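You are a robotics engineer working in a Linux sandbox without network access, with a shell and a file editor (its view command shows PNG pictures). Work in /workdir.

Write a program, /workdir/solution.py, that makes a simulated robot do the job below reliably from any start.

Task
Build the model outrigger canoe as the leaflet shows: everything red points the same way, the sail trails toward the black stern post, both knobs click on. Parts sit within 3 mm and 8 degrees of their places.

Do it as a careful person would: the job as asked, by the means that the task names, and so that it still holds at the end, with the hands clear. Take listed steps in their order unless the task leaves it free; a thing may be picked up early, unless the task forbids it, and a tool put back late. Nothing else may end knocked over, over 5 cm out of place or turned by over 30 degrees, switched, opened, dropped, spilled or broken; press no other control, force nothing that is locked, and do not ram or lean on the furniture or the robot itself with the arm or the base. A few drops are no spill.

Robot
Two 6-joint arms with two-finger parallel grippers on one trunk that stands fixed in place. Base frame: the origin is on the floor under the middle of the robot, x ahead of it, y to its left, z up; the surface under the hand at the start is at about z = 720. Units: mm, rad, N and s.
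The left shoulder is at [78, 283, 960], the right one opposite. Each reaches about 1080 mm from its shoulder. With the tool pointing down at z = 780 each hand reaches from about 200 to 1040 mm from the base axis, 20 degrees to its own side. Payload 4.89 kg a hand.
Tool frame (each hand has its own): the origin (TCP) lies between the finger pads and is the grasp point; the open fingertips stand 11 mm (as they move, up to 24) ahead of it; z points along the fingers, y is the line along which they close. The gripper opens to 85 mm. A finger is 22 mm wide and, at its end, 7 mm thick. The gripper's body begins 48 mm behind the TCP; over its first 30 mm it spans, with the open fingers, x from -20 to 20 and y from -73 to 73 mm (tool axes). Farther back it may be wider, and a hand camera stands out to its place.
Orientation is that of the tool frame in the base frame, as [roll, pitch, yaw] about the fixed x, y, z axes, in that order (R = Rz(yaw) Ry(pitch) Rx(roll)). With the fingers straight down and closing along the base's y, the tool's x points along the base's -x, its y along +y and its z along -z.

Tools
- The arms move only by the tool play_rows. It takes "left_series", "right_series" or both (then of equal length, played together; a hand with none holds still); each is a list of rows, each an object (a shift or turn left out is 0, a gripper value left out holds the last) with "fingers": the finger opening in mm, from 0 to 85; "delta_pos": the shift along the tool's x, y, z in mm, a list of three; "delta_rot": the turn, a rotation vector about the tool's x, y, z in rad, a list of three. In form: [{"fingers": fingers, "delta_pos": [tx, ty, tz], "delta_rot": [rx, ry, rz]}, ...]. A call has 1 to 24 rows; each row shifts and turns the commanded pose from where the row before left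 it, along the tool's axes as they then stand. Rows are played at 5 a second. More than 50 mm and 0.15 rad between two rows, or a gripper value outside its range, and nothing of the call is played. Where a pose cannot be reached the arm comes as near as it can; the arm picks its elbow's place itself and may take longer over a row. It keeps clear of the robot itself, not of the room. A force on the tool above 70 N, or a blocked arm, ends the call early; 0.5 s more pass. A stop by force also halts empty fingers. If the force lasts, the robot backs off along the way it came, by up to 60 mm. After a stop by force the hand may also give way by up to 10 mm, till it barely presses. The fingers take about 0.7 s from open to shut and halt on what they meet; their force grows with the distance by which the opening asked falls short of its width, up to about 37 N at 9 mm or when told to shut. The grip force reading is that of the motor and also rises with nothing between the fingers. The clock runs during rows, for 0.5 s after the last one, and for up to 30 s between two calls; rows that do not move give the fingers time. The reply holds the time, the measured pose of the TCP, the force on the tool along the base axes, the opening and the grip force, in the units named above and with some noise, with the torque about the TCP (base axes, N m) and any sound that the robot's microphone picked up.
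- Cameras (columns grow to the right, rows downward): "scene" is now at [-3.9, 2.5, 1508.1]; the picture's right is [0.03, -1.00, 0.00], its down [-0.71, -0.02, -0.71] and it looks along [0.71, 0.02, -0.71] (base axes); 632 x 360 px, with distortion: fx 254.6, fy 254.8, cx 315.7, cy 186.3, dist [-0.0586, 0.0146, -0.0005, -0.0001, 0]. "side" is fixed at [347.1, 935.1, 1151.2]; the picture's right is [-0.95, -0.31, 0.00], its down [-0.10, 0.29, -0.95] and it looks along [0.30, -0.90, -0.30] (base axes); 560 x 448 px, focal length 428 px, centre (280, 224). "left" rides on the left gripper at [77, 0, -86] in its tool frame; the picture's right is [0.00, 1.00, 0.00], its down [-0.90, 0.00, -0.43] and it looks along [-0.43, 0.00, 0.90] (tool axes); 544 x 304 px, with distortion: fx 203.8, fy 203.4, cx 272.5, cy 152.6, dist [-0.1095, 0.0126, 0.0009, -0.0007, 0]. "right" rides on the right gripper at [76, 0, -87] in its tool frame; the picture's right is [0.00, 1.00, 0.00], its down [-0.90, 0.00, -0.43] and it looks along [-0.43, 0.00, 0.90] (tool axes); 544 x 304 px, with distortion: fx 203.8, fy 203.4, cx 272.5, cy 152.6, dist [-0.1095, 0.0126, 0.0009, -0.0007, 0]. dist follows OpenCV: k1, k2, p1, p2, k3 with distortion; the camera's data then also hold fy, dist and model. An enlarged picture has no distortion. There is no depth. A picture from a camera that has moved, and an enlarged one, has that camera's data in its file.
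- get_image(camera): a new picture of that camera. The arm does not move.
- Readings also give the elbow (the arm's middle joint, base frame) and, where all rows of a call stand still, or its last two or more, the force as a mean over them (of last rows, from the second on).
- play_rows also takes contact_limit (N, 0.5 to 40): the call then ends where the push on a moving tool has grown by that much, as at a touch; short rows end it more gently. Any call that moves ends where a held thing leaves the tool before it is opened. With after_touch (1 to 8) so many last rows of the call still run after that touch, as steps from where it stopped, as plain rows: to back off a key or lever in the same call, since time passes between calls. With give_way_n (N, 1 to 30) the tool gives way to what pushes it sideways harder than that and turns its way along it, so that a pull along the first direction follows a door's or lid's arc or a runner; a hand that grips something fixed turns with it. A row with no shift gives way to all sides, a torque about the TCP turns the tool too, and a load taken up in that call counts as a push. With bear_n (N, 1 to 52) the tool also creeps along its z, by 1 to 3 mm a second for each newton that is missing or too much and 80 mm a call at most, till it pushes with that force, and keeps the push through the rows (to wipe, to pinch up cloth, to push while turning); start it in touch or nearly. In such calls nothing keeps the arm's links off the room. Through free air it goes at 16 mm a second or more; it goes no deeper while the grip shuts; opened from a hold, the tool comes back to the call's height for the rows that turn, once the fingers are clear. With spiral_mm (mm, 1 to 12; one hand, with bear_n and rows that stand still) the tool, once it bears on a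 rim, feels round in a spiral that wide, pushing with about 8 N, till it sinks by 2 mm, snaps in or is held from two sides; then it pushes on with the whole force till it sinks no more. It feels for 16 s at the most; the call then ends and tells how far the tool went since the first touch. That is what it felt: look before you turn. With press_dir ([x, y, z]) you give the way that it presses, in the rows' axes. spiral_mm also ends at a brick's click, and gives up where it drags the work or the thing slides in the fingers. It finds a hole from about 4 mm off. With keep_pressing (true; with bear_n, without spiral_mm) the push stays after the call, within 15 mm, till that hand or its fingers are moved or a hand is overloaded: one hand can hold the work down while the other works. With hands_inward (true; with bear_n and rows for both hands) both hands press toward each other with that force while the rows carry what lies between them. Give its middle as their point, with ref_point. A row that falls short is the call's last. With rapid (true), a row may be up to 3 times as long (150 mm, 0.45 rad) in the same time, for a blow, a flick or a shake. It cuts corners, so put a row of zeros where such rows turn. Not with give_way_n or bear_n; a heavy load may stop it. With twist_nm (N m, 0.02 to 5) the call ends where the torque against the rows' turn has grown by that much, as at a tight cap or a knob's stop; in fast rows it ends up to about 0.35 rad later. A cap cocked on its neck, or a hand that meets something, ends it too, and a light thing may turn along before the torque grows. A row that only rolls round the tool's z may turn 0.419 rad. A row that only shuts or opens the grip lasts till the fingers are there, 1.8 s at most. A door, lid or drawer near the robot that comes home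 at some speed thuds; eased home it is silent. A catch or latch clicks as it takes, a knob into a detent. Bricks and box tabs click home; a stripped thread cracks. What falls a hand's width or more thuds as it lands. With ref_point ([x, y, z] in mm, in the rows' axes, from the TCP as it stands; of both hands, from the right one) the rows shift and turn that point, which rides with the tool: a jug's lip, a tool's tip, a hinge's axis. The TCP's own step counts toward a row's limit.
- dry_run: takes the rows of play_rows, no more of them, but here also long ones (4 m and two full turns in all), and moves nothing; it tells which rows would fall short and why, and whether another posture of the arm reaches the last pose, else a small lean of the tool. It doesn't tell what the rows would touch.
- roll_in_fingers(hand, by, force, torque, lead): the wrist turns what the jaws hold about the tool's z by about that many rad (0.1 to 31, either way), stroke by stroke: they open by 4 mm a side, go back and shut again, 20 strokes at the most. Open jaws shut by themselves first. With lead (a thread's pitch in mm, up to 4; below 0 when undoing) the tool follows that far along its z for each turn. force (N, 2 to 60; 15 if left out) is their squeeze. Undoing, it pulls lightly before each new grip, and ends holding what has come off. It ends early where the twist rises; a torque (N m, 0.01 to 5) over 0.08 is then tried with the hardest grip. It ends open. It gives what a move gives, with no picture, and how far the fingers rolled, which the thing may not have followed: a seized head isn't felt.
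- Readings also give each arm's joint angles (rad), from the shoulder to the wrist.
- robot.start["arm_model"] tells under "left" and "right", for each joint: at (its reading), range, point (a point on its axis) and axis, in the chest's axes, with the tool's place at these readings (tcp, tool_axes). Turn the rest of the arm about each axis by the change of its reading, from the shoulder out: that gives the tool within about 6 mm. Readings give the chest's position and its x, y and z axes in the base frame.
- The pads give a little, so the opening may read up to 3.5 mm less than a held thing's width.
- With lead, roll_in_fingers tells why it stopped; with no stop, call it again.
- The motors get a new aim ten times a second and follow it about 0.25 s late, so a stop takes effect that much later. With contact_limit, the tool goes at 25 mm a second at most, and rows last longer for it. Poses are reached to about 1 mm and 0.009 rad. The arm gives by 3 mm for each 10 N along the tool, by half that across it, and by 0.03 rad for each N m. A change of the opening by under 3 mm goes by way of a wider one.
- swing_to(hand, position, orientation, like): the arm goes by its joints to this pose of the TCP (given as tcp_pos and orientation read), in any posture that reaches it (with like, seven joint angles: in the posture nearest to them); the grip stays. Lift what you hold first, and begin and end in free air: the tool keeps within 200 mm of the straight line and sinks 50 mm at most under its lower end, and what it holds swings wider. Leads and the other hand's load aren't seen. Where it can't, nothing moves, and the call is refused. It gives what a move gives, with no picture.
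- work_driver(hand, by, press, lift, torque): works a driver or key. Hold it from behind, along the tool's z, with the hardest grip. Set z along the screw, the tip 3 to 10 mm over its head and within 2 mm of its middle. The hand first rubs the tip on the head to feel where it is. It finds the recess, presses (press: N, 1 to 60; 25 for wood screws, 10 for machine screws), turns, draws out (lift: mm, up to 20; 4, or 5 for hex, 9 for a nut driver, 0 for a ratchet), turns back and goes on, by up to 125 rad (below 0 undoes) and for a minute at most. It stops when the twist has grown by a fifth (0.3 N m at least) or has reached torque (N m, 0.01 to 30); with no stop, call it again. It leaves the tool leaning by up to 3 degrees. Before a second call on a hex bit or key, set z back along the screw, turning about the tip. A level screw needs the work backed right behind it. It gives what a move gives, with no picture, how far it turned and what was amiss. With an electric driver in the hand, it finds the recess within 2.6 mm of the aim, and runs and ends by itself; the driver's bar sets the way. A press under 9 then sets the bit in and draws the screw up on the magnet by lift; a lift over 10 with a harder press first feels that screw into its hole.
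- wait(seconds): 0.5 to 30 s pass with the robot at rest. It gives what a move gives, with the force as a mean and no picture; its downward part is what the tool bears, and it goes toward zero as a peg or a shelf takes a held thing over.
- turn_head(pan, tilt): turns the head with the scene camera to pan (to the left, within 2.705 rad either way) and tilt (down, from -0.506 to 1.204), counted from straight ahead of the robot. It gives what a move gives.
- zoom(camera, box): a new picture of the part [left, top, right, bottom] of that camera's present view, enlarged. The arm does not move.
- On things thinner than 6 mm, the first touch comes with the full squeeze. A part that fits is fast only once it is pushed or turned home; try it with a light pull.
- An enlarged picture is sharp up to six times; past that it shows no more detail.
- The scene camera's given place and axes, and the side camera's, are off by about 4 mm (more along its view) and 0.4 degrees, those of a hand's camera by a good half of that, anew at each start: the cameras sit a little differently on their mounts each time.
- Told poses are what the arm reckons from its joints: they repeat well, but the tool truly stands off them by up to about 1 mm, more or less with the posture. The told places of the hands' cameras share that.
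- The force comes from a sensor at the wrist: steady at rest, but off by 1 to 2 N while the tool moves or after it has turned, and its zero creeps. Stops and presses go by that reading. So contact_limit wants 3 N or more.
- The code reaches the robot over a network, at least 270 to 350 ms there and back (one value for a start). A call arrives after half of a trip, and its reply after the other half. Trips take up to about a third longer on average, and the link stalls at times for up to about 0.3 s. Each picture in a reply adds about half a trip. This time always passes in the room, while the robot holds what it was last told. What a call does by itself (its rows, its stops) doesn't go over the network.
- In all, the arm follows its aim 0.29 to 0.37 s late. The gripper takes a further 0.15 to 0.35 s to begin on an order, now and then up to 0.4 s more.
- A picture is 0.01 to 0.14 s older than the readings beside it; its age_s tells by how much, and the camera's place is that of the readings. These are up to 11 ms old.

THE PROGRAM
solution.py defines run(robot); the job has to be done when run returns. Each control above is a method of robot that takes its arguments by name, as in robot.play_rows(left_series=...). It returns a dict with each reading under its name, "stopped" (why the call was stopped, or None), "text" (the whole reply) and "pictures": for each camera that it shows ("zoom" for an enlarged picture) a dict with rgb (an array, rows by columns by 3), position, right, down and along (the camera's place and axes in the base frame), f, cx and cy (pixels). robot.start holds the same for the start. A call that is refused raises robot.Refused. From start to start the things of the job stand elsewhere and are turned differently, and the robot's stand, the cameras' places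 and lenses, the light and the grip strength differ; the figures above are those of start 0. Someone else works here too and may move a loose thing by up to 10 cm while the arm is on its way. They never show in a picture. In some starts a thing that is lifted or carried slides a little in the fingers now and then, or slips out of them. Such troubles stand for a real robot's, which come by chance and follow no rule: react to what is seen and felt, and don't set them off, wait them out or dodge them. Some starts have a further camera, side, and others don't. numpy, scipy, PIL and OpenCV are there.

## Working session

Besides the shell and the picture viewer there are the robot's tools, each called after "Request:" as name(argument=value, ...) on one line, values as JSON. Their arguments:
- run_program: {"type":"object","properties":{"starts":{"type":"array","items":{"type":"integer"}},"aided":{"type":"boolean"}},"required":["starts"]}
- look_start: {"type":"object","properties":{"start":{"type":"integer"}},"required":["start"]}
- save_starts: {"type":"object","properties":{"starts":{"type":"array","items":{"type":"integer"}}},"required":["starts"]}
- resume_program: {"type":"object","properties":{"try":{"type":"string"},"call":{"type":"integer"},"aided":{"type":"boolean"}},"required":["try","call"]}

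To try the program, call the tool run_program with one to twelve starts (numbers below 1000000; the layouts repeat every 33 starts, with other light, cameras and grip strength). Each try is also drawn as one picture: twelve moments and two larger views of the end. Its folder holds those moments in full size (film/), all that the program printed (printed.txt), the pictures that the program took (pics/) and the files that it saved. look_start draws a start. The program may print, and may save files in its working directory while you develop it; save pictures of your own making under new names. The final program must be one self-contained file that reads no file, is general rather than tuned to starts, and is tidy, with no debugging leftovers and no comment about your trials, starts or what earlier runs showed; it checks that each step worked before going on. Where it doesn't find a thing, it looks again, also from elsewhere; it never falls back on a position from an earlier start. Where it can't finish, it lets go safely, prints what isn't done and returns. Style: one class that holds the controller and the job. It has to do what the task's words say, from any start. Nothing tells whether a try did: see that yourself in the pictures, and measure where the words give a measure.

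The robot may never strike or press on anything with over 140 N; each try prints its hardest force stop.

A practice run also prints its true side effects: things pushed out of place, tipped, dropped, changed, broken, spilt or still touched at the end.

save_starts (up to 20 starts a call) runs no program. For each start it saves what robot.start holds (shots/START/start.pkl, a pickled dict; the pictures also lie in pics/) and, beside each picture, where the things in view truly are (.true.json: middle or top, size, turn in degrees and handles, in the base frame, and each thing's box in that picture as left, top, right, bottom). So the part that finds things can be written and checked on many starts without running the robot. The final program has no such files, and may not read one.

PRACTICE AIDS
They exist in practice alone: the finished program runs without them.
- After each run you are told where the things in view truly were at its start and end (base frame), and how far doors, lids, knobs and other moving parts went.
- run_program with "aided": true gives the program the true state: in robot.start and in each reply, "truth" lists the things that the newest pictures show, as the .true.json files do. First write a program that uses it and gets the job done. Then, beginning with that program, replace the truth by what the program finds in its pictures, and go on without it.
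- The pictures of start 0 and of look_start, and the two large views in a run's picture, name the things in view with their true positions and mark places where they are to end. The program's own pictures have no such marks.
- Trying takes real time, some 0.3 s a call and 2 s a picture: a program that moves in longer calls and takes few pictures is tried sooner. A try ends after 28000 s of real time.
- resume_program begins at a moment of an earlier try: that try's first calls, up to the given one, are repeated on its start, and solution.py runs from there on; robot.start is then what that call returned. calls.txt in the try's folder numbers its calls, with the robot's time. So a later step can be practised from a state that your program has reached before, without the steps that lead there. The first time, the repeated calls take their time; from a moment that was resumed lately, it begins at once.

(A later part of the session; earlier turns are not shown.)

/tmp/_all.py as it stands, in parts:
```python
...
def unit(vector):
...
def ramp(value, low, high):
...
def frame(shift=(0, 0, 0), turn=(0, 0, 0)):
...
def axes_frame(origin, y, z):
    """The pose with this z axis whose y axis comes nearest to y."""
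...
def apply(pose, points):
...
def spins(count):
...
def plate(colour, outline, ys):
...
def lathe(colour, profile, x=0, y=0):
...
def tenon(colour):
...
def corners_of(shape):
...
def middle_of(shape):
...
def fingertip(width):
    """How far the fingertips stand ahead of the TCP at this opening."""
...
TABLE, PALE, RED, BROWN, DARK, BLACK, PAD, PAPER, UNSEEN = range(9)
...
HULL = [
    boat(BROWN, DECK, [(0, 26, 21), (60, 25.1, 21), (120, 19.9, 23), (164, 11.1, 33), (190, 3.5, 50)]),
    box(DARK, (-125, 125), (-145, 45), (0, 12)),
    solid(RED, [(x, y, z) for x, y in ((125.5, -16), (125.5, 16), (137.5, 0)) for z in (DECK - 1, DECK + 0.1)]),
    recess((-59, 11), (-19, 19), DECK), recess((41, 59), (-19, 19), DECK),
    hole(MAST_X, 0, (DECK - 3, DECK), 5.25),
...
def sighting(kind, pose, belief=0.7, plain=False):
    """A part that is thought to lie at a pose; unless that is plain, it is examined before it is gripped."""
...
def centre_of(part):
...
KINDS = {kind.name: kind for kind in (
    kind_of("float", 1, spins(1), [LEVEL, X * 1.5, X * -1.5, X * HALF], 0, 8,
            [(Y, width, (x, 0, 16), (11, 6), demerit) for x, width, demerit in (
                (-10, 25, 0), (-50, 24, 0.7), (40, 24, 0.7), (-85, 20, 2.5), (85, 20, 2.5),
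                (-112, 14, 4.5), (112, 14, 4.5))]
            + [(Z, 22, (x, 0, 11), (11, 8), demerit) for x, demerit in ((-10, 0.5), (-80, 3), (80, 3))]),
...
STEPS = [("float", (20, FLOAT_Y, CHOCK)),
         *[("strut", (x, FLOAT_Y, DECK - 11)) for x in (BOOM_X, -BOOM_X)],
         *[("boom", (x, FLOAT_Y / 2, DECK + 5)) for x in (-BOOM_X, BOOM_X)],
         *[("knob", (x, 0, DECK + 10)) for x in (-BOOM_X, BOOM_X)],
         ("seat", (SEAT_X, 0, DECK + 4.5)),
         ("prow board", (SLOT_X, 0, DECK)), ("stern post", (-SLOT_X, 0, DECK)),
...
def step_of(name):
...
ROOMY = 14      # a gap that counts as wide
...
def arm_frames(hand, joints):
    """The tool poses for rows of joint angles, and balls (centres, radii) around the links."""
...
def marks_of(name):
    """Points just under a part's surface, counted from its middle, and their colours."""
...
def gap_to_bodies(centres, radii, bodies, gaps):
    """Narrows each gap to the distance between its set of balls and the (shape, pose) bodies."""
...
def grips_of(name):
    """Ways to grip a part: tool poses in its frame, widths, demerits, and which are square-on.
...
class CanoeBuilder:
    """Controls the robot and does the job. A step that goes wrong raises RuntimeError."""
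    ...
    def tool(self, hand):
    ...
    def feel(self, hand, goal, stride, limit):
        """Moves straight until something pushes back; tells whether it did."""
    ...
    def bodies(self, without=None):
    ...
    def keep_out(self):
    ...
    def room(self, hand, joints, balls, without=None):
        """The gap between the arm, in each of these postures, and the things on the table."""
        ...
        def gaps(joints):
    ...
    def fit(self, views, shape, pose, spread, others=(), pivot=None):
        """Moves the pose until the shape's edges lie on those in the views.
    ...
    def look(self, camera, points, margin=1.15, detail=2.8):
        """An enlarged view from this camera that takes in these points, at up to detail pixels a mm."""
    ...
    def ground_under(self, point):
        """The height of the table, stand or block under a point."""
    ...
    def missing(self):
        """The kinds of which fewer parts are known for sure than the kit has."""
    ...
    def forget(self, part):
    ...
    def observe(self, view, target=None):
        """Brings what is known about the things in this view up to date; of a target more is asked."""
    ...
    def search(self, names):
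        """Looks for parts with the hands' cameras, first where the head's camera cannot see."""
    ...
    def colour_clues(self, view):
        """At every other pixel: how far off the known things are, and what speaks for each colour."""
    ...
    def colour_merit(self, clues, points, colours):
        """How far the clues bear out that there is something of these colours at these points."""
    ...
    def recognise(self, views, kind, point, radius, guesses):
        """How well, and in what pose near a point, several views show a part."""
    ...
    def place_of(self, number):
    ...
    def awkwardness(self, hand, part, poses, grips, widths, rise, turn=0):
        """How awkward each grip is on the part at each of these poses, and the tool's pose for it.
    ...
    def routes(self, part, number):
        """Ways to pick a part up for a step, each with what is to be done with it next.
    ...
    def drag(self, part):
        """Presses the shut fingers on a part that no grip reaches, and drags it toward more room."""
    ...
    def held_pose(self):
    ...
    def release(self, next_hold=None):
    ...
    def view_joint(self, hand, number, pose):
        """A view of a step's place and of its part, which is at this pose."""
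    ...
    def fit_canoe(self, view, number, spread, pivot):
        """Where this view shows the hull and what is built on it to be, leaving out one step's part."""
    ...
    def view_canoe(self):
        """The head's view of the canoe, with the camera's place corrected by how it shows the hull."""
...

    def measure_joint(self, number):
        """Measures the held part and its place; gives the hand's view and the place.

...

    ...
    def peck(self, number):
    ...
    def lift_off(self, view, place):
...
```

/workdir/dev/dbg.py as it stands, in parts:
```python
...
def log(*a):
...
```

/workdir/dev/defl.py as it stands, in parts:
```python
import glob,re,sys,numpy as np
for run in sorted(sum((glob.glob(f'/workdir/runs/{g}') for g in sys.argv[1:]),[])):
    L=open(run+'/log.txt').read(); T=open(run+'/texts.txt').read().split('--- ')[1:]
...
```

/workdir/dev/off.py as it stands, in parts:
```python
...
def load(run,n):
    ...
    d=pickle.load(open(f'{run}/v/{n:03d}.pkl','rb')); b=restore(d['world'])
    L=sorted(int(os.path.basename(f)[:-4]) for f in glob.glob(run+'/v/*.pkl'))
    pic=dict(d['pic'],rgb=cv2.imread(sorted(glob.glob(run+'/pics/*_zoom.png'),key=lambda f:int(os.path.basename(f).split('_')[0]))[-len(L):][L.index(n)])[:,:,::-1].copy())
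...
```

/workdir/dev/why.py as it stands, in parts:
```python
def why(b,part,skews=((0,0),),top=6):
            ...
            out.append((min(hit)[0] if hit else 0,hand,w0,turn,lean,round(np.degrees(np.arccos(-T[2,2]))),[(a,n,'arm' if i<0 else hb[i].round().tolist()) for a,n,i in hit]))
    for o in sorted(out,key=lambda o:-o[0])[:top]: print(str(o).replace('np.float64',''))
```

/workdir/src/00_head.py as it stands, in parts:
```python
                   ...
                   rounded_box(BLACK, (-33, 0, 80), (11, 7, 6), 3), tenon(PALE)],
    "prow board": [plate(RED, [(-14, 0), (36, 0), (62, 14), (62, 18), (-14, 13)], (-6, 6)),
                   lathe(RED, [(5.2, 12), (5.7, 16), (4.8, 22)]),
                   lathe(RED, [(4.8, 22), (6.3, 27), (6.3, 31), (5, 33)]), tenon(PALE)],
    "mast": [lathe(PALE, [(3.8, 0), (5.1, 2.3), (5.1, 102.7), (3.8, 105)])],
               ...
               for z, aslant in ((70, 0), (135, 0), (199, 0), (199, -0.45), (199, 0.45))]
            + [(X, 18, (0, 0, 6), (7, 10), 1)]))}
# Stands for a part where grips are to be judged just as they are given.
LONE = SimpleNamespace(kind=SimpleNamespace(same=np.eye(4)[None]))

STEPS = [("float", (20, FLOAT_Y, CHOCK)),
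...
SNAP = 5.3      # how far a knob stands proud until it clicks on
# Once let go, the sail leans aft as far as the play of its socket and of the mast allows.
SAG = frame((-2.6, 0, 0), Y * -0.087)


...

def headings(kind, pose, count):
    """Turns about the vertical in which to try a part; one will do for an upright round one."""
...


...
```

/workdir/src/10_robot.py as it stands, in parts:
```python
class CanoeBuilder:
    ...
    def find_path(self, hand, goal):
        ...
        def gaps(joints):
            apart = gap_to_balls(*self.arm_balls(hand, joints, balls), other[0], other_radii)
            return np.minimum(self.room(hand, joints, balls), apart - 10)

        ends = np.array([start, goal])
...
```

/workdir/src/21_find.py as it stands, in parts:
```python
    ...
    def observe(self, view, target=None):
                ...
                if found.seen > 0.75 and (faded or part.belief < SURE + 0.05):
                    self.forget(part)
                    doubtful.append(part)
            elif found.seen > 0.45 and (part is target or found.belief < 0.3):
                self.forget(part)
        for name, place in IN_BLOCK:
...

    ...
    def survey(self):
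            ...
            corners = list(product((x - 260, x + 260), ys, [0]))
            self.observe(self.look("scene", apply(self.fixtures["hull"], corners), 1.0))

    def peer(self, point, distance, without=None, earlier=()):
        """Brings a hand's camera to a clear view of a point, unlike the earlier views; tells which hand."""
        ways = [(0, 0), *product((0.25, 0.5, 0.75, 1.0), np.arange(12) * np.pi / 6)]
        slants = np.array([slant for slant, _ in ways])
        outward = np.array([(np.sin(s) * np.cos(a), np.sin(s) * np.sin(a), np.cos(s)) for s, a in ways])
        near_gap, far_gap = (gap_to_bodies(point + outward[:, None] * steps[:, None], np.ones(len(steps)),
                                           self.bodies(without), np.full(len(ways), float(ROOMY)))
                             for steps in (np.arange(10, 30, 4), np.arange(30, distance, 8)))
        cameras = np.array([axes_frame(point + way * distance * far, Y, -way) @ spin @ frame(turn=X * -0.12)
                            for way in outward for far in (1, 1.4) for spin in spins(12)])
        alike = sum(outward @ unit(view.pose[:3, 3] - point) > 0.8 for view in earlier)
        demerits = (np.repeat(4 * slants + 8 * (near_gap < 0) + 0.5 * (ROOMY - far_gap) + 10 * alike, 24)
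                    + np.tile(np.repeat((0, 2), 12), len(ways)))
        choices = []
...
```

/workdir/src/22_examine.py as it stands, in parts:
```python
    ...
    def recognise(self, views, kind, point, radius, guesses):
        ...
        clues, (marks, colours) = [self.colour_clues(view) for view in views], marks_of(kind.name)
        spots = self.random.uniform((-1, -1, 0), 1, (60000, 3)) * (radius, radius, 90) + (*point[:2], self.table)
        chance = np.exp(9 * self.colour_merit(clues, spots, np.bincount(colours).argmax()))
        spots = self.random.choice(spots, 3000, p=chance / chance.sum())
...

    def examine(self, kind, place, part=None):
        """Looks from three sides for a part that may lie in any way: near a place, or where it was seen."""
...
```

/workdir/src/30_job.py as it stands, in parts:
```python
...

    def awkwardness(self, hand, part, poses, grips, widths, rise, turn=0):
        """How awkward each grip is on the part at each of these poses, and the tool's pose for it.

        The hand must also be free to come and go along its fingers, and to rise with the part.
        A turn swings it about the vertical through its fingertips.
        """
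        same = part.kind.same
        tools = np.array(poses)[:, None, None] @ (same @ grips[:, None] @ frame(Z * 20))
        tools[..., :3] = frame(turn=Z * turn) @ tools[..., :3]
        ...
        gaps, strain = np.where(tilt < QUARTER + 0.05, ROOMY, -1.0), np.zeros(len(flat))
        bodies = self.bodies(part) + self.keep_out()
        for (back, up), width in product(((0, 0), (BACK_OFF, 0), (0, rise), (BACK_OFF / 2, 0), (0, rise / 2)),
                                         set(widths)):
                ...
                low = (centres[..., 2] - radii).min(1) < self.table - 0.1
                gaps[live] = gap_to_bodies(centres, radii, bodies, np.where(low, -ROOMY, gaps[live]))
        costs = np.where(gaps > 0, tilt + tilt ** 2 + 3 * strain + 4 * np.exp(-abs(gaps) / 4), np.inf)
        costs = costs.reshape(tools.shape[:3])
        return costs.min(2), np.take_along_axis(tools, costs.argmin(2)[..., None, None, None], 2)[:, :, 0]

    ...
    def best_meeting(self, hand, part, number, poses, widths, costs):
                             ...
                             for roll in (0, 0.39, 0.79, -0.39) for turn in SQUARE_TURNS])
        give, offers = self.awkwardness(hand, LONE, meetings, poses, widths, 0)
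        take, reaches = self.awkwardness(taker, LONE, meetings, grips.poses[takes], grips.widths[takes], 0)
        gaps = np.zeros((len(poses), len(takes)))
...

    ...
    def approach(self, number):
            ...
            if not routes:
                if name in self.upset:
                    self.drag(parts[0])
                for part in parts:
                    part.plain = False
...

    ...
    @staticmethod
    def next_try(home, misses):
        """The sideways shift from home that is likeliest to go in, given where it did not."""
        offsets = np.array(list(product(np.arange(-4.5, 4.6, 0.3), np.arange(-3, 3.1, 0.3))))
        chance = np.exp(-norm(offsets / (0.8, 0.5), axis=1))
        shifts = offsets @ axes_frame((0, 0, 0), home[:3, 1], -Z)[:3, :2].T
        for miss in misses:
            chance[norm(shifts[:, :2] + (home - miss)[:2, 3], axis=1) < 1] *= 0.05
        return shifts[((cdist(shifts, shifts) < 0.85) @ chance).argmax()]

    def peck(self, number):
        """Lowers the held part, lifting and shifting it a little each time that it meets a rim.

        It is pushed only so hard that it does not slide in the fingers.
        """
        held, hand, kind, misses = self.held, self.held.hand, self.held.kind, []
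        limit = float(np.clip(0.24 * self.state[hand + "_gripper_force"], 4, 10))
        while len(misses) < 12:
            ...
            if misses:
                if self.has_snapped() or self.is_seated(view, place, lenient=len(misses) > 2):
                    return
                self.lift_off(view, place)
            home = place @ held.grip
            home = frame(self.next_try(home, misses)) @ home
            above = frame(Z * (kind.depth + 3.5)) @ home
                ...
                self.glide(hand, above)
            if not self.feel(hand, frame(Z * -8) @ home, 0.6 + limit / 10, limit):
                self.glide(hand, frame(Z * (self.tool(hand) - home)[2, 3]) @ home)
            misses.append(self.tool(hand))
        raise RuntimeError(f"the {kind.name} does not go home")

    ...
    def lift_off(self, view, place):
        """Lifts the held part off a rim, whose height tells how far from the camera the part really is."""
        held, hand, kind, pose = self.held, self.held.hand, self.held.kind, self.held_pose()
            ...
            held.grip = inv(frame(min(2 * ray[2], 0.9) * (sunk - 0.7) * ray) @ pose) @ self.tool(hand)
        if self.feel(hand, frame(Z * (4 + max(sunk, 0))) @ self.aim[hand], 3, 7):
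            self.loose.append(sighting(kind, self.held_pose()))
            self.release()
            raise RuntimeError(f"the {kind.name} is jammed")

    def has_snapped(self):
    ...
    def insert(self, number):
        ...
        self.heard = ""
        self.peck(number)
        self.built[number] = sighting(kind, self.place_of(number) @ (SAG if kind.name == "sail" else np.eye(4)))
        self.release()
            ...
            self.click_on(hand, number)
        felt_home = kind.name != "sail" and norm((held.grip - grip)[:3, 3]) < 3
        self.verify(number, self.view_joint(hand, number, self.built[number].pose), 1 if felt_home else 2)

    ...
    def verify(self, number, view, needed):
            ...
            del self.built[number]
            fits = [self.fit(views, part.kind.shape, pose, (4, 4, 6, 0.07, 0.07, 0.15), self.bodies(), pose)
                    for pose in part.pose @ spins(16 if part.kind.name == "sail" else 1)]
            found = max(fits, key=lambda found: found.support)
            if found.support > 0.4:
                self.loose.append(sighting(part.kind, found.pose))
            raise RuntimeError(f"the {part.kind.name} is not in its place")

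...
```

```bash
cd /workdir && cp -r src dev/keep/src_022 && cat > /tmp/e.py <<'E'
exec(open('/workdir/dev/ed.py').read())
# own arm
sub('''def headings(kind, pose, count):''','''def gap_to_own_arm(hand, joints, kind, poses, gaps):
    """Narrows each gap to the distance between the arm in one posture and a part at one pose, less a margin."""
    _, centres, radii = arm_frames(hand, joints)
    centres = (centres - poses[:, None, :3, 3]) @ poses[:, :3, :3]
    return gap_to_bodies(centres, radii + ROOMY, [(kind.shape, np.eye(4))], gaps)


def headings(kind, pose, count):''')
sub('''# Stands for a part where grips are to be judged just as they are given.
LONE = SimpleNamespace(kind=SimpleNamespace(same=np.eye(4)[None]))
''','')
sub('''    def awkwardness(self, hand, part, poses, grips, widths, rise, turn=0):''','''    def awkwardness(self, hand, part, poses, grips, widths, rise, turn=0, any_side=True):''')
sub('''        A turn swings it about the vertical through its fingertips.
        """
        same = part.kind.same
''','''        A turn swings it about the vertical through its fingertips. With any_side, a grip may be
        taken from whichever of the part's like sides suits best.
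        """
        same = part.kind.same if any_side else np.eye(4)[None]
''')
sub('''        bodies = self.bodies(part) + self.keep_out()
        for (back''','''        bodies, places = self.bodies(part) + self.keep_out(), np.repeat(poses, len(grips) * len(same), 0)
        for (back''')
sub('''np.where(low, -ROOMY, gaps[live]))
''','''np.where(low, -ROOMY, gaps[live]))
                gaps[live] = gap_to_own_arm(hand, joints, part.kind, frame(Z * up) @ places[live], gaps[live])
''')
sub('''self.awkwardness(hand, LONE, meetings, poses, widths, 0)''','''self.awkwardness(hand, part, meetings, poses, widths, 0, any_side=False)''')
sub('''self.awkwardness(taker, LONE, meetings, grips.poses[takes], grips.widths[takes], 0)''','''self.awkwardness(taker, part, meetings, grips.poses[takes], grips.widths[takes], 0,
                                         any_side=False)''')
sub('''            return np.minimum(self.room(hand, joints, balls), apart - 10)
''','''            least = np.minimum(self.room(hand, joints, balls), apart - 10)
            if self.held and self.held.hand == hand:
                poses = arm_frames(hand, joints)[0] @ inv(self.held.grip)
                return gap_to_own_arm(hand, joints, self.held.kind, poses, least)
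            return least
''')
# drag
method('drag','')
sub('''                if name in self.upset:
                    self.drag(parts[0])
''','')
# prow
sub('''plate(RED, [(-14, 0), (36, 0), (62, 14), (62, 18), (-14, 13)], (-6, 6)),
                   lathe(RED, [(5.2, 12), (5.7, 16), (4.8, 22)]),
                   lathe(RED, [(4.8, 22), (6.3, 27), (6.3, 31), (5, 33)]), tenon(PALE)]''','''plate(RED, [(-13.6, 0), (36.4, 0), (62.4, 14), (62.4, 18), (-13.6, 13)], (-6, 6)),
                   lathe(RED, [(5.2, 12), (5.7, 16), (4.8, 22)], 0.4),
                   lathe(RED, [(4.8, 22), (6.3, 27), (6.3, 31), (5, 33)], 0.4), tenon(PALE)]''')
# pecking
method('next_try','''
    def next_try(home, misses):
        """The sideways shift from home that is likeliest to go in, given the ways down that did not.

        A chamfer may have pushed the hand toward the hole on such a way.
        """
        offsets = np.array(list(product(np.arange(-4.5, 4.6, 0.3), np.arange(-3, 3.1, 0.3))))
        chance = np.exp(-norm(offsets / (0.8, 0.5), axis=1))
        shifts = offsets @ axes_frame((0, 0, 0), home[:3, 1], -Z)[:3, :2].T
        for miss in misses:
            start, end = (miss - home)[:, :2, 3]
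            hint = unit(shifts[:, :2] - start) @ np.clip(end - start, -0.8, 0.8)
            away = norm(shifts[:, :2] - start, axis=1)
            chance *= (0.04 + ramp(away, 0.7, 1.3)) * np.exp(2.5 * hint * (away < 2.5))
        return shifts[((cdist(shifts, shifts) < 0.85) @ chance).argmax()]
''')
sub('''        It is pushed only so hard that it does not slide in the fingers.
''','''        It is pushed only so hard that it does not slide in the fingers. Tells whether it went home
        rather than stuck fast.
''')
sub('''lenient=len(misses) > 2):
                    return
                self.lift_off(view, place)
''','''lenient=len(misses) > 2):
                    return True
                if not self.lift_off(view, place):
                    return False
''')
sub('''            if not self.feel(hand, frame(Z * -8) @ home, 0.6''','''            start = self.tool(hand)
            if not self.feel(hand, frame(Z * -8) @ home, 0.6''')
sub('''            misses.append(self.tool(hand))''','''            misses.append(np.array([start, self.tool(hand)]))''')
sub('''        """Lifts the held part off a rim, whose height tells how far from the camera the part really is."""''','''        """Lifts the held part off a rim, if it comes; the rim's height tells how far from the camera it is."""''')
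sub('''        if self.feel(hand, frame(Z * (4 + max(sunk, 0))) @ self.aim[hand], 3, 7):
            self.loose.append(sighting(kind, self.held_pose()))
            self.release()
            raise RuntimeError(f"the {kind.name} is jammed")
''','''        return not self.feel(hand, frame(Z * (4 + max(sunk, 0))) @ self.aim[hand], 3, 7)
''')
sub('''        self.peck(number)
        self.built[number] = sighting(kind, self.place_of(number) @ (SAG if kind.name == "sail" else np.eye(4)))''','''        went_home = self.peck(number)
        self.built[number] = sighting(kind, self.place_of(number) @ sag_of(kind))''')
sub('''        felt_home = kind.name != "sail" and norm((held.grip - grip)[:3, 3]) < 3
        self.verify(number, self.view_joint(hand, number, self.built[number].pose), 1 if felt_home else 2)''','''        plain = went_home and kind.name != "sail" and norm((held.grip - grip)[:3, 3]) < 3
        self.verify(number, self.view_joint(hand, number, self.built[number].pose), 1 if plain else 2)''')
sub('''# Once let go, the sail leans aft as far as the play of its socket and of the mast allows.
SAG = frame((-2.6, 0, 0), Y * -0.087)
''','''

def sag_of(kind):
    """Once let go, the sail leans as far as the play of its socket and of the mast allows."""
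    return frame((-2.6, 0, 0), Y * -0.087) if kind.name == "sail" else np.eye(4)
''')
sub('''            fits = [self.fit(views, part.kind.shape, pose, (4, 4, 6, 0.07, 0.07, 0.15), self.bodies(), pose)
                    for pose in part.pose @ spins(16 if part.kind.name == "sail" else 1)]
            found = max(fits, key=lambda found: found.support)
            if found.support > 0.4:
                self.loose.append(sighting(part.kind, found.pose))
''','''            self.find_askew(views, number)
''')
sub('''            self.observe(self.look("scene", apply(self.fixtures["hull"], corners), 1.0))
''','''            self.observe(self.look("scene", apply(self.fixtures["hull"], corners), 1.0))
        if "sail" in self.missing() and step_of("mast") in self.built:
            self.find_askew([self.view_canoe()], step_of("sail"))

    def find_askew(self, views, number):
        """Adds a step's part as loose if these views show it near its place; the sail may trail any way."""
        kind = KINDS[STEPS[number][0]]
        poses = [self.place_of(number) @ frame(Z * share * kind.depth) @ spin @ sag_of(kind)
                 for share in (0, 0.6) for spin in spins(16 if kind.name == "sail" else 1)]
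        fits = [self.fit(views, kind.shape, pose, (4, 4, 6, 0.07, 0.07, 0.15), self.bodies(), pose) for pose in poses]
        found = max(fits, key=lambda found: (found.support - 0.2) * found.count)
        self.last = found
        if found.support > 0.4:
            self.loose.append(sighting(kind, found.pose))
''')
sub('''        spots = self.random.uniform((-1, -1, 0), 1, (60000, 3)) * (radius, radius, 90) + (*point[:2], self.table)
''','''        extent = (radius, radius, max(90, 1.7 * (point[2] - self.table)))
        spots = self.random.uniform((-1, -1, 0), 1, (60000, 3)) * extent + (*point[:2], self.table)
''')
E
python3 /tmp/e.py && cat > /tmp/t.py <<'E'
exec(open('/workdir/dev/off.py').read())
CanoeBuilder.trace_recognise=lambda s,k,r:None
for run,lo,hi in (('023_start97',320,360),('023_start64',316,345),('019_start100',0,2000),('019_start101',0,2000),('023_start31',425,470)):
    for n in views(run):
        if lo<n<hi:
            d=pickle.load(open(f'/workdir/runs/{run}/v/{n:03d}.pkl','rb')); w=d['world']
            s=[t for t in d['truth'] if t['name']=='sail']
            if 10 in w['built'] and not w['held'] and d['stack'][-1] in ('overview','view_canoe','examine'): print(run,n,d['camera'],d['stack'][-2:],[(t['centre'],t['yaw']) for t in s],[np.round(centre_of(unpack(p))) for p in w['loose'] if p['kind']=='sail'])
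E
OMP_NUM_THREADS=1 python3 /tmp/t.py | cut -c1-170 | head -70
```

```text
023_start97 325 scene ['look_round', 'overview'] [([714.0, 142.0, 948.0], -68.0)] [array([730., 140., 983.])]
023_start97 333 left ['examine', 'examine'] [([714.0, 142.0, 948.0], -68.0)] [array([729., 146., 983.])]
023_start97 335 left ['examine', 'examine'] [([714.0, 142.0, 948.0], -68.0)] [array([729., 146., 983.])]
023_start97 337 left ['examine', 'examine'] [([714.0, 142.0, 948.0], -68.0)] [array([729., 146., 983.])]
023_start97 341 scene ['look_round', 'overview'] [([714.0, 142.0, 948.0], -68.0)] []
023_start97 349 left ['examine', 'examine'] [([714.0, 142.0, 948.0], -68.0)] []
023_start97 351 left ['examine', 'examine'] [([714.0, 142.0, 948.0], -68.0)] []
023_start97 353 left ['examine', 'examine'] [([714.0, 142.0, 948.0], -68.0)] []
023_start97 355 left ['examine', 'examine'] [([705.0, 120.0, 951.0], -63.0)] []
023_start64 321 scene ['look_round', 'overview'] [([715.0, 141.0, 948.0], -67.0)] [array([731., 135., 969.])]
023_start64 330 scene ['look_round', 'overview'] [([715.0, 141.0, 948.0], -67.0)] []
023_start64 338 left ['examine', 'examine'] [([715.0, 141.0, 948.0], -67.0)] []
023_start64 340 left ['examine', 'examine'] [([715.0, 141.0, 948.0], -67.0)] []
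023_start64 342 left ['examine', 'examine'] [([715.0, 141.0, 948.0], -67.0)] []
023_start64 344 left ['examine', 'examine'] [([712.0, 142.0, 947.0], -69.0)] []
019_start100 406 scene ['look_round', 'overview'] [([788.0, 95.0, 948.0], -96.0)] [array([788.,  95., 948.])]
019_start100 413 scene ['review', 'view_canoe'] [([788.0, 95.0, 948.0], -96.0)] [array([787.,  95., 948.])]
019_start100 420 left ['examine', 'examine'] [([788.0, 95.0, 948.0], -96.0)] [array([787.,  95., 948.])]
019_start100 422 left ['examine', 'examine'] [([788.0, 95.0, 948.0], -96.0)] [array([787.,  95., 948.])]
019_start100 424 left ['examine', 'examine'] [([788.0, 95.0, 948.0], -96.0)] [array([787.,  95., 948.])]
019_start100 428 scene ['look_round', 'overview'] [([788.0, 95.0, 948.0], -96.0)] []
019_start100 436 left ['examine', 'examine'] [([788.0, 95.0, 948.0], -96.0)] []
019_start100 438 left ['examine', 'examine'] [([788.0, 95.0, 948.0], -96.0)] []
019_start100 440 left ['examine', 'examine'] [([788.0, 95.0, 948.0], -96.0)] []
019_start100 442 left ['examine', 'examine'] [([545.0, -116.0, 726.0], -58.0)] []
019_start100 444 left ['examine', 'examine'] [([545.0, -116.0, 726.0], -58.0)] []
019_start100 446 left ['examine', 'examine'] [([545.0, -116.0, 726.0], -58.0)] []
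019_start100 484 right ['examine', 'examine'] [([545.0, -116.0, 726.0], -58.0)] [array([ 544., -116.,  727.])]
019_start100 486 right ['examine', 'examine'] [([545.0, -116.0, 726.0], -58.0)] [array([ 544., -116.,  727.])]
019_start100 488 right ['examine', 'examine'] [([545.0, -116.0, 726.0], -58.0)] [array([ 544., -116.,  727.])]
019_start100 532 scene ['look_round', 'overview'] [([758.0, 117.0, 809.0], -139.0)] []
019_start100 539 scene ['review', 'view_canoe'] [([758.0, 117.0, 809.0], -139.0)] []
019_start101 304 scene ['look_round', 'overview'] [([790.0, 366.0, 761.0], -4.0)] []
019_start101 311 scene ['review', 'view_canoe'] [([790.0, 366.0, 761.0], -4.0)] []
019_start101 320 scene ['look_round', 'overview'] [([790.0, 366.0, 761.0], -4.0)] []
019_start101 328 left ['examine', 'examine'] [([790.0, 366.0, 761.0], -4.0)] []
019_start101 330 left ['examine', 'examine'] [([790.0, 366.0, 761.0], -4.0)] []
019_start101 332 left ['examine', 'examine'] [([790.0, 366.0, 761.0], -4.0)] []
019_start101 334 left ['examine', 'examine'] [([790.0, 366.0, 761.0], -4.0)] [array([790., 366., 761.])]
019_start101 336 left ['examine', 'examine'] [([790.0, 366.0, 761.0], -4.0)] [array([790., 366., 761.])]
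019_start101 338 left ['examine', 'examine'] [([790.0, 366.0, 761.0], -4.0)] [array([790., 366., 761.])]
019_start101 380 scene ['review', 'view_canoe'] [([723.0, 94.0, 948.0], -83.0)] []
019_start101 390 left ['examine', 'examine'] [([724.0, 95.0, 948.0], -84.0)] [array([724.,  94., 947.])]
019_start101 392 left ['examine', 'examine'] [([724.0, 95.0, 948.0], -84.0)] [array([724.,  94., 947.])]
019_start101 394 left ['examine', 'examine'] [([724.0, 95.0, 948.0], -84.0)] [array([724.,  94., 947.])]
019_start101 419 scene ['review', 'view_canoe'] [([734.0, 96.0, 948.0], -89.0)] []
023_start31 430 scene ['look_round', 'overview'] [([738.0, 155.0, 956.0], -102.0)] [array([728., 154., 961.])]
023_start31 438 left ['examine', 'examine'] [([738.0, 155.0, 956.0], -102.0)] [array([733., 155., 961.])]
023_start31 440 left ['examine', 'examine'] [([738.0, 155.0, 956.0], -102.0)] [array([733., 155., 961.])]
023_start31 442 left ['examine', 'examine'] [([738.0, 155.0, 956.0], -102.0)] [array([733., 155., 961.])]
023_start31 446 scene ['look_round', 'overview'] [([738.0, 155.0, 956.0], -102.0)] []
023_start31 454 left ['examine', 'examine'] [([738.0, 155.0, 956.0], -102.0)] []
023_start31 456 left ['examine', 'examine'] [([738.0, 155.0, 956.0], -102.0)] []
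023_start31 458 left ['examine', 'examine'] [([738.0, 155.0, 956.0], -102.0)] []
023_start31 460 left ['examine', 'examine'] [([709.0, 109.0, 956.0], -71.0)] []
```

```bash
cd /workdir && cat > /tmp/t.py <<'E'
exec(open('/workdir/dev/off.py').read())
CanoeBuilder.trace_recognise=lambda s,k,r:None
K=KINDS['sail']
def tr(d): return [(t['centre'],t['yaw']) for t in d['truth'] if t['name']=='sail']
yaw=lambda P:np.degrees(np.arctan2(P[1,0],P[0,0])).round()
got={}
for run,n in (('023_start97',325),('023_start64',321),('023_start31',430),('019_start100',413),('019_start100',428),('019_start100',539),('019_start101',311),('019_start101',380),('019_start101',320)):
    b,v,d=load(run,n); b.loose=[]; b.built.pop(11,None); t=time.time()
    hull=b.fixtures['hull']; middle = apply(hull, middle_of(HULL)); sight = axes_frame(middle, Y, middle - v.pose[:3, 3])
    for play in (3, 1):
        f = b.fit_canoe(v, None, (play, play, 4 * play, 1e-3, 1e-3, 0.003), sight); v.pose = hull @ inv(f.pose) @ v.pose
    b.find_askew([v],11); f=b.last; got.setdefault(run,f.pose)
    print(run,n,'s%.2f'%f.support,f.count,apply(f.pose,middle_of(K.shape)),yaw(f.pose),tr(d),'%.0fs'%(time.time()-t))
for run,ns in (('023_start97',(333,335,337)),('023_start31',(438,440,442)),('019_start100',(420,422,424)),('019_start101',(390,392,394))):
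    L=[load(run,n) for n in ns]; b=L[-1][0]; part=[p for p in b.loose if p.kind is K][0]; b.loose=[]; V=[l[1] for l in L]
    for g in (part.pose,got[run] if run!='019_start101' else part.pose):
        m,P=b.recognise(V,K,centre_of(part),140,[g]); print(run,'merit %.2f'%m,apply(P,middle_of(K.shape)),yaw(P),tr(L[-1][2]))
    b.find_askew(V,11); f=b.last; print('   askew s%.2f'%f.support,apply(f.pose,middle_of(K.shape)),yaw(f.pose))
E
OMP_NUM_THREADS=1 python3 /tmp/t.py | cut -c1-170 | head -70
```

```text
023_start97 325 s0.77 192 [684.09  95.29 949.48] 12.0 [([714.0, 142.0, 948.0], -68.0)] 2s
023_start64 321 s0.72 189 [685.03  95.96 950.96] 12.0 [([715.0, 141.0, 948.0], -67.0)] 2s
023_start31 430 s0.75 197 [682.7  107.41 965.67] 13.0 [([738.0, 155.0, 956.0], -102.0)] 1s
019_start100 413 s0.80 267 [790.18  94.8  947.09] -96.0 [([788.0, 95.0, 948.0], -96.0)] 2s
019_start100 428 s0.72 195 [730.9   48.77 949.29] 8.0 [([788.0, 95.0, 948.0], -96.0)] 1s
019_start100 539 s0.15 136 [840.43  17.9  948.78] 178.0 [([758.0, 117.0, 809.0], -139.0)] 2s
019_start101 311 s0.25 191 [785.41  47.62 947.79] -175.0 [([790.0, 366.0, 761.0], -4.0)] 2s
019_start101 380 s0.77 270 [725.13  93.97 945.95] -84.0 [([723.0, 94.0, 948.0], -83.0)] 2s
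019_start101 320 s0.28 151 [764.37   4.92 966.36] 105.0 [([790.0, 366.0, 761.0], -4.0)] 2s
023_start97 merit 0.00 [ 625.56  270.81 1140.03] 16.0 [([714.0, 142.0, 948.0], -68.0)]
023_start97 merit -0.06 [ 827.22   85.89 1167.59] 27.0 [([714.0, 142.0, 948.0], -68.0)]
   askew s0.62 [714.17 141.29 947.7 ] -69.0
023_start31 merit 0.17 [737.63 154.11 955.43] -102.0 [([738.0, 155.0, 956.0], -102.0)]
023_start31 merit -0.05 [ 875.28  258.28 1027.91] 113.0 [([738.0, 155.0, 956.0], -102.0)]
   askew s0.61 [737.24 154.   955.82] -102.0
019_start100 merit 0.03 [787.78  95.22 948.71] -96.0 [([788.0, 95.0, 948.0], -96.0)]
019_start100 merit 0.03 [787.78  95.22 948.72] -96.0 [([788.0, 95.0, 948.0], -96.0)]
   askew s0.59 [787.76  95.08 948.95] -96.0
019_start101 merit 0.30 [723.76  94.47 947.56] -84.0 [([724.0, 95.0, 948.0], -84.0)]
019_start101 merit 0.30 [723.76  94.47 947.56] -84.0 [([724.0, 95.0, 948.0], -84.0)]
   askew s0.64 [723.76  94.47 947.55] -84.0
```

```bash
cd /workdir && cat > /tmp/e.py <<'E'
exec(open('/workdir/dev/ed.py').read())
method('find_askew','')
sub('''            self.find_askew([self.view_canoe()], step_of("sail"))''','''            self.find_on_peg([self.view_canoe()], KINDS["sail"], self.place_of(step_of("sail")))''')
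sub('''            self.find_askew(views, number)''','''            self.find_on_peg(views, part.kind, self.place_of(number))''')
sub('''        extent = (radius, radius, max(90, 1.7 * (point[2] - self.table)))
        spots = self.random.uniform((-1, -1, 0), 1, (60000, 3)) * extent + (*point[:2], self.table)
''','''        spots = self.random.uniform((-1, -1, 0), 1, (60000, 3)) * (radius, radius, 90) + (*point[:2], self.table)
''')
sub('''    def examine(self, kind, place, part=None):''','''    def find_on_peg(self, views, kind, place):
        """Adds a part that these views show at about this place, wholly or partly down; a sail may trail any way."""
        clues, (marks, colours) = [self.colour_clues(view) for view in views], marks_of(kind.name)
        poses = [place @ frame(Z * share * kind.depth) @ spin @ sag_of(kind)
                 for share in (0, 0.6) for spin in spins(16 if kind.name == "sail" else 1)]
        fits = [self.fit(views, kind.shape, pose, (4, 4, 6, 0.07, 0.07, 0.15), self.bodies(), pose) for pose in poses]
        found = max(fits, key=lambda found: found.support + 0.3 * self.colour_merit(
            clues, apply(found.pose, marks + middle_of(kind.shape)), colours).mean())
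        self.last = found
        if found.support > 0.4:
            self.loose.append(sighting(kind, found.pose, plain=kind.name == "sail" and len(views) > 1))

    def examine(self, kind, place, part=None):''')
sub('''        self.forget(part)
        trusted =''','''        self.forget(part)
        if part and kind.name == "sail" and part.pose[2, 2] > 0.95:
            return self.find_on_peg(views, kind, frame(part.pose[:3, 3] - Z * 5))
        trusted =''')
E
python3 /tmp/e.py && sed -i -e 's/b.find_askew(\[v\],11)/b.find_on_peg([v],K,b.place_of(11))/' -e 's/b.find_askew(V,11)/b.find_on_peg(V,K,frame(got[run][:3,3]-Z*5))/' -e '/for g in (part.pose/,+1d' /tmp/t.py && OMP_NUM_THREADS=1 python3 /tmp/t.py | cut -c1-170 | head -70
```

```text
023_start97 325 s0.80 161 [710.82 140.74 949.36] -68.0 [([714.0, 142.0, 948.0], -68.0)] 2s
023_start64 321 s0.78 163 [716.83 141.7  946.48] -67.0 [([715.0, 141.0, 948.0], -67.0)] 2s
023_start31 430 s0.77 167 [741.23 156.95 953.43] -102.0 [([738.0, 155.0, 956.0], -102.0)] 2s
019_start100 413 s0.80 263 [787.33  94.47 949.1 ] -96.0 [([788.0, 95.0, 948.0], -96.0)] 3s
019_start100 428 s0.76 147 [788.55  94.98 948.53] -96.0 [([788.0, 95.0, 948.0], -96.0)] 2s
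019_start100 539 s0.14 183 [839.69  21.31 964.43] 174.0 [([758.0, 117.0, 809.0], -139.0)] 3s
019_start101 311 s0.21 231 [686.29  43.54 947.43] 4.0 [([790.0, 366.0, 761.0], -4.0)] 3s
019_start101 380 s0.77 267 [726.86  94.27 944.48] -83.0 [([723.0, 94.0, 948.0], -83.0)] 3s
019_start101 320 s0.28 154 [692.22  44.71 951.92] 3.0 [([790.0, 366.0, 761.0], -4.0)] 2s
   askew s0.62 [714.17 141.44 948.43] -69.0
   askew s0.61 [737.31 154.12 955.97] -102.0
   askew s0.60 [787.79  95.26 948.63] -96.0
   askew s0.64 [723.78  94.53 947.54] -84.0
```

```bash
cd /workdir && cat > /tmp/t2.py <<'E'
exec(open('/workdir/dev/off.py').read())
import re
seen=set()
for run in sorted(glob.glob('/workdir/runs/0[12][0-9]_*'),reverse=True):
    s=int(run.split('start')[1])%33
    if s in seen or not os.path.exists(run+'/log.txt'): continue
    m=re.search(r'\[(\d+) t=[^\n]*STEP 11',open(run+'/log.txt').read())
    if not m: continue
    try: b=restore(pickle.load(open(f'{run}/v/at{m[1]}.w','rb')))
    except Exception: continue
    P=[p for p in b.loose if p.kind.name=='sail']
    if not P: continue
    seen.add(s); t=time.time()
    R=sorted(b.routes(P[0],11),key=lambda r:r.cost)
    print(s,b.fixtures['hull'][:2,3].round(),[(r.hand,round(r.cost,1),r.change and r.change.__name__,r.width,'tilt%d'%np.degrees(np.arccos(-r.tool[2,2])),'az%d'%np.degrees(np.arctan2(-r.grip[1,2],-r.grip[0,2]))) for r in R[:2]],'%.0fs'%(time.time()-t))
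E
OMP_NUM_THREADS=1 python3 /tmp/t2.py | sed 's/np.float64//g' | sort -n
```

```text
0 [785.  70.] [('left', (16.6), 'hand_over', (6.6), 'tilt8', 'az0'), ('left', (28.7), None, (6.6), 'tilt11', 'az-180')] 0s
1 [784.  71.] [('left', (5.7), None, (18.0), 'tilt38', 'az-29')] 0s
2 [735.  70.] [('left', (16.6), 'hand_over', (6.6), 'tilt7', 'az0'), ('left', (20.1), None, (6.6), 'tilt37', 'az0')] 1s
4 [ 884. -130.] [('left', (16.8), 'hand_over', (6.6), 'tilt1', 'az-180'), ('right', (22.0), 'hand_over', (6.6), 'tilt38', 'az0')] 1s
6 [785.  19.] [('left', (16.7), 'hand_over', (6.6), 'tilt7', 'az0'), ('right', (25.6), 'hand_over', (6.6), 'tilt67', 'az-24')] 1s
7 [785. -30.] [('left', (16.7), 'hand_over', (6.6), 'tilt2', 'az-180'), ('right', (23.7), 'hand_over', (6.6), 'tilt57', 'az-24')] 1s
8 [785. -29.] [('left', (16.7), 'hand_over', (6.6), 'tilt2', 'az-180'), ('right', (23.7), 'hand_over', (6.6), 'tilt57', 'az-24')] 1s
9 [735.  20.] [('left', (16.6), 'hand_over', (6.6), 'tilt8', 'az0'), ('right', (20.6), 'hand_over', (6.6), 'tilt48', 'az-24')] 1s
10 [735. -30.] [('left', (9.0), None, (18.0), 'tilt38', 'az-29')] 0s
11 [ 785. -130.] [('left', (17.3), 'hand_over', (6.6), 'tilt11', 'az-180'), ('right', (23.8), 'hand_over', (6.6), 'tilt57', 'az-24')] 1s
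12 [784. -31.] [('right', (5.6), None, (18.0), 'tilt38', 'az-29'), ('left', (6.4), None, (18.0), 'tilt38', 'az-29')] 0s
13 [735. -81.] [('right', (7.6), None, (18.0), 'tilt37', 'az0'), ('left', (29.4), None, (6.6), 'tilt22', 'az-180')] 0s
14 [835.  20.] [('right', (8.0), None, (18.0), 'tilt48', 'az-29'), ('left', (9.1), None, (18.0), 'tilt48', 'az-29')] 0s
15 [785.  70.] [('left', (16.4), 'hand_over', (6.6), 'tilt8', 'az0'), ('right', (23.5), 'hand_over', (6.6), 'tilt58', 'az-24')] 1s
17 [736.  20.] [('left', (16.7), 'hand_over', (6.6), 'tilt7', 'az0'), ('left', (24.6), None, (6.6), 'tilt17', 'az0')] 1s
18 [836.  22.] [('left', (17.3), 'hand_over', (6.6), 'tilt17', 'az0'), ('left', (31.0), None, (6.6), 'tilt32', 'az-180')] 0s
19 [885.  70.] [('left', (18.2), 'hand_over', (6.6), 'tilt21', 'az-155'), ('left', (34.3), None, (6.6), 'tilt31', 'az-155')] 0s
21 [785.  70.] [('left', (5.4), None, (18.0), 'tilt38', 'az-29')] 0s
26 [836. -80.] [('left', (16.3), 'hand_over', (6.6), 'tilt1', 'az-180'), ('right', (22.4), 'hand_over', (6.6), 'tilt38', 'az-24')] 1s
31 [735. 120.] [('left', (5.4), None, (18.0), 'tilt38', 'az-29')] 0s
```

```bash
cd /workdir && cat > dev/sails.py <<'E'
exec(open('/workdir/dev/off.py').read())
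for run in sorted(sum((glob.glob(f'/workdir/runs/{g}') for g in sys.argv[1:]),[])):
    last=None; rows=[]
    for f in sorted(glob.glob(run+'/v/*.pkl')):
        d=pickle.load(open(f,'rb')); w=d['world']; s=[t for t in d['truth'] if t['name']=='sail']
        H=w['fixtures'].get('hull')
        fmt=lambda: '%s/%d/%d'%(','.join('%.0f'%a for a in apply(inv(H),s[0]['centre'])[:2]),s[0]['yaw']+90,s[0]['tilt'])
        if w['held'] and w['held']['kind']=='sail' and s and 'measure_joint' in d['stack']:
            g=w['held']['grip']; last='%s az%d t%d '%(w['held']['hand'][0],np.degrees(np.arctan2(-g[1,2],-g[0,2])),np.degrees(np.arccos(-g[2,2])))+fmt(); rows=[]
        elif last and s and 11 in w['built'] and fmt() not in rows: rows.append(fmt())
    if last: print(os.path.basename(run).replace('_start','/'),last,'->',' '.join(rows[:4]))
E
OMP_NUM_THREADS=1 python3 dev/sails.py '015_*' '016_*' '017_*' '018_*' '019_*' '023_*' | sort -k2,3
```

```text
017/43 l az-29 t40 -11,-2/0/2 -> -28,-1/0/5 -28,-0/0/5
023/21 l az-30 t36 -20,4/-3/3 -> -25,3/-2/5 -26,3/-2/5
023/64 l az-4 t39 -12,-19/24/2 -> 
023/97 l az-4 t36 -16,-21/22/4 -> 
019/108 l az-89 t58 -15,1/1/1 -> -25,-2/3/5 -25,-1/3/5
023/31 l az4 t46 -24,11/-19/5 -> 
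019/100 r az-1 t40 -12,2/-2/0 -> -54,-29/-49/88 -52,-30/-49/88
019/105 r az-1 t40 -12,-1/3/0 -> -27,-5/3/5 -26,-4/3/5
017/35 r az-2 t40 -13,-2/1/1 -> -25,0/2/5 -24,1/2/5 -26,-0/2/5 -26,0/2/5
017/46 r az-2 t38 -12,-0/0/1 -> -28,-0/0/5 -27,-1/0/5 -28,-1/0/5 -28,-2/0/5
017/47 r az-22 t49 -14,-2/1/1 -> -25,-1/1/5 -25,-2/1/5 -26,-1/1/5
018/84 r az-27 t59 -14,0/0/0 -> -26,0/-1/5 -27,0/-1/5
016/19 r az-28 t61 -12,-1/-2/1 -> -26,2/-4/5 -25,3/-4/5
017/45 r az-28 t38 -14,-0/-1/1 -> -25,-0/-1/5 -25,0/-1/5 -25,1/-1/5 -26,-0/-1/5
017/52 r az-28 t60 -14,1/-1/1 -> -25,2/-1/5 -26,1/-1/5 -25,1/-1/5
018/78 r az-28 t38 -14,1/-1/0 -> -28,2/-1/5 -28,1/-1/5 -27,0/-1/5 -27,1/-1/5
016/18 r az-29 t61 -13,-2/-1/1 -> -26,-0/-2/5
016/36 r az-29 t60 -16,2/-2/1 -> -25,3/-2/5
017/51 r az-29 t60 -14,-0/-1/1 -> -28,2/-1/5 -27,2/-1/5 -27,3/-1/5 -27,1/-1/5
018/85 r az-30 t40 -14,2/0/0 -> -25,3/0/5 -26,2/0/5
016/13 r az0 t38 -4,1/2/4 -> -28,0/2/5 -28,-2/2/5
016/17 r az0 t39 -15,0/0/1 -> -25,-1/0/5 -26,-0/0/5
016/33 r az0 t40 -13,-0/1/1 -> -25,-1/1/5
016/38 r az0 t38 -15,-0/0/0 -> -27,-1/0/5 -26,-1/0/5 -27,-3/0/5
016/39 r az0 t40 -11,-1/0/1 -> -24,-1/1/5 -25,-1/1/5
016/4 r az0 t40 -14,0/-1/1 -> -25,-1/-1/5 -26,-1/-1/5
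016/40 r az0 t39 -14,1/0/1 -> -25,-0/0/5
016/42 r az0 t40 -14,-0/0/0 -> -27,-0/0/5 -27,0/0/5
017/33 r az0 t40 -15,0/0/0 -> -25,1/0/5 -23,2/0/5 -25,2/0/5 -24,1/0/5
017/34 r az0 t40 -14,1/0/1 -> -27,1/0/5 -27,-0/0/5 -27,-1/0/5 -26,1/0/5
017/48 r az0 t40 -16,-0/1/1 -> -27,-0/1/5 -26,-1/1/5 -27,-1/1/5 -28,-2/1/5
017/50 r az0 t40 -11,1/0/0 -> -25,1/0/5 -25,0/0/5 -25,-0/0/5 -24,1/0/5
017/68 r az0 t39 -14,-0/0/0 -> -26,-1/0/5 -26,-2/0/5 -24,1/0/5 -26,-0/0/5
018/73 r az0 t40 -15,0/0/1 -> -25,-2/1/5 -26,-2/1/5
018/74 r az0 t41 -16,1/0/0 -> -28,1/-2/5 -28,0/-2/5
018/79 r az0 t39 -13,1/0/0 -> -28,-2/2/5 -27,-1/2/5 -29,-3/2/5
018/81 r az0 t40 -13,1/0/0 -> -24,1/0/5 -25,1/0/5 -25,-1/0/5 -24,-0/0/5
018/83 r az0 t40 -14,-1/-1/0 -> -26,-2/0/5 -25,1/0/5 -25,0/0/5
019/103 r az0 t40 -12,2/0/0 -> -26,2/-1/5 -27,2/-1/5
019/110 r az0 t39 -13,1/-1/0 -> -25,1/0/5
023/26 r az0 t40 -13,1/0/0 -> -25,1/0/5 -26,0/0/5 -26,1/0/5
023/59 r az0 t39 -14,-1/0/1 -> -25,-3/0/5 -25,-2/0/5
019/101 r az29 t40 -13,1/0/0 -> -27,-2/1/5 -26,-1/1/5
```

```bash
cd /workdir && cat > /tmp/t3.py <<'E'
exec(open('/workdir/dev/off.py').read())
b=restore(pickle.load(open('/workdir/runs/023_start64/v/at297.w','rb'))); K=KINDS['sail']; H=b.fixtures['hull']
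def lie(y,flip,x0):
    # spar along the hull at y (hull frame); on the ledge if y<45
    best=None
    for a in np.radians(np.arange(-3,16,.25)):
      for c in np.radians(np.arange(-1,4,.25)):
        P=H@frame((x0*flip,y,(12 if y<45 else 0)+9))@frame(turn=X*-a)@frame(turn=Y*-c*flip)@axes_frame((0,0,0),flip*Z,-flip*X)
        q=apply(P,corners_of(K.shape)); g=np.array([p[2]-b.ground_under(p) for p in q[::3]])
        if g.min()>-.3 and (best is None or q[:,2].mean()<best[0]): best=(q[:,2].mean(),P)
    return best[1]
for y,flip,x0 in ((33,1,115),(33,-1,115),(55,1,115),(55,-1,60),(33,1,30)):
    p=sighting(K,lie(y,flip,x0)); b.loose=[p]; t=time.time()
    R=sorted(b.routes(p,11),key=lambda r:r.cost)
    print(y,flip,centre_of(p),p.pose[2,:3],[(r.hand,round(r.cost,1),r.change and r.change.__name__,r.width,'tilt%d'%np.degrees(np.arccos(-r.tool[2,2])),apply(inv(p.pose)@r.tool,Z*24.3).round(1)) for r in R[:1]],'%.0fs'%(time.time()-t))
E
OMP_NUM_THREADS=1 python3 /tmp/t3.py | sed 's/np.float64//g'
```

```text
33 1 [806.5  118.7  731.18] [ 0.18  0.98 -0.03] [] 15s
33 -1 [806.51 120.11 731.18] [ 0.18 -0.98 -0.03] [] 18s
55 1 [829.53 118.65 725.28] [ 0.05  1.   -0.02] [] 15s
55 -1 [829.34  65.01 725.28] [ 0.05 -1.   -0.02] [] 18s
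33 1 [806.8  203.69 731.03] [ 0.17  0.99 -0.03] [] 19s
```

```bash
cd /workdir && cat > /tmp/e.py <<'E'
exec(open('/workdir/dev/ed.py').read())
sub('''            + [(X, 18, (0, 0, 6), (7, 10), 1)]))}''','''            + [(X, 18, (0, 0, 6), (7, 10), 1), (unit(X - 0.32 * Z), 4.4, (-69, 0, 215.5), (11, 0), 6)]))}''')
E
python3 /tmp/e.py; sed -i 's/^    R=sorted(b.routes/    print({h:np.isfinite(b.takes(h,p,np.zeros((1,3)))[0]).sum() for h in SIDE}); R=sorted(b.routes/' /tmp/t3.py; OMP_NUM_THREADS=1 python3 /tmp/t3.py | sed 's/np.float64//g;s/np.int64//g'
```

```text
{'left': (0), 'right': (0)}
33 1 [806.5  118.7  731.18] [ 0.18  0.98 -0.03] [('left', (34.3), 'hand_over', (4.4), 'tilt6', array([-69.7,   3.1, 216.1]))] 9s
{'left': (0), 'right': (0)}
33 -1 [806.51 120.11 731.18] [ 0.18 -0.98 -0.03] [('left', (30.7), 'hand_over', (4.4), 'tilt5', array([-69.5,  -0.8, 215.4]))] 5s
{'left': (0), 'right': (0)}
55 1 [829.53 118.65 725.28] [ 0.05  1.   -0.02] [('left', (27.5), 'hand_over', (4.4), 'tilt1', array([-69.1,  -0.3, 215.6]))] 4s
{'left': (0), 'right': (0)}
55 -1 [829.34  65.01 725.28] [ 0.05 -1.   -0.02] [('right', (28.3), 'hand_over', (4.4), 'tilt2', array([-69.4,  -0.6, 215.5]))] 5s
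{'left': (0), 'right': (0)}
33 1 [806.8  203.69 731.03] [ 0.17  0.99 -0.03] [('left', (29.7), 'hand_over', (4.4), 'tilt5', array([-69.3,   0.6, 215.6]))] 4s
```

```bash
cd /workdir && cat > /tmp/t4.py <<'E'
exec(open('/workdir/dev/off.py').read())
g=grips_of('sail'); print(len(g.poses))
for P,w,d in zip(g.poses,g.widths,g.demerits):
    if w==4.4 and P[1,2]<-.9 and P[0,1]>0: print(apply(P,Z*fingertip(w)),P[:3,2],round(d,2))
print([r[2] for r in KINDS['sail'].rests], fingertip(4.4), fingertip(14.4))
E
OMP_NUM_THREADS=1 python3 /tmp/t4.py
```

```text
286
[-69.   -1.  215.5] [-0. -1. -0.] 6.05
[-68.97   0.49 215.58] [-0.05 -0.98 -0.17] 7.76
[-69.13  -2.46 215.09] [-0.05 -0.98 -0.17] 6.04
[-68.74   2.35 216.31] [-0.1  -0.94 -0.33] 8.65
[-69.47  -4.23 214.03] [-0.1  -0.94 -0.33] 6.01
[-69.21   1.88 214.85] [ 0.1  -0.94  0.33] 8.3
[-69.45  -0.26 214.09] [ 0.05 -0.98  0.17] 7.03
[array([ 0.  ,  1.  , -0.03,  9.96]), array([ 0.  , -1.  , -0.03,  9.96])] 24.399390240663706 24.477734819667347
```

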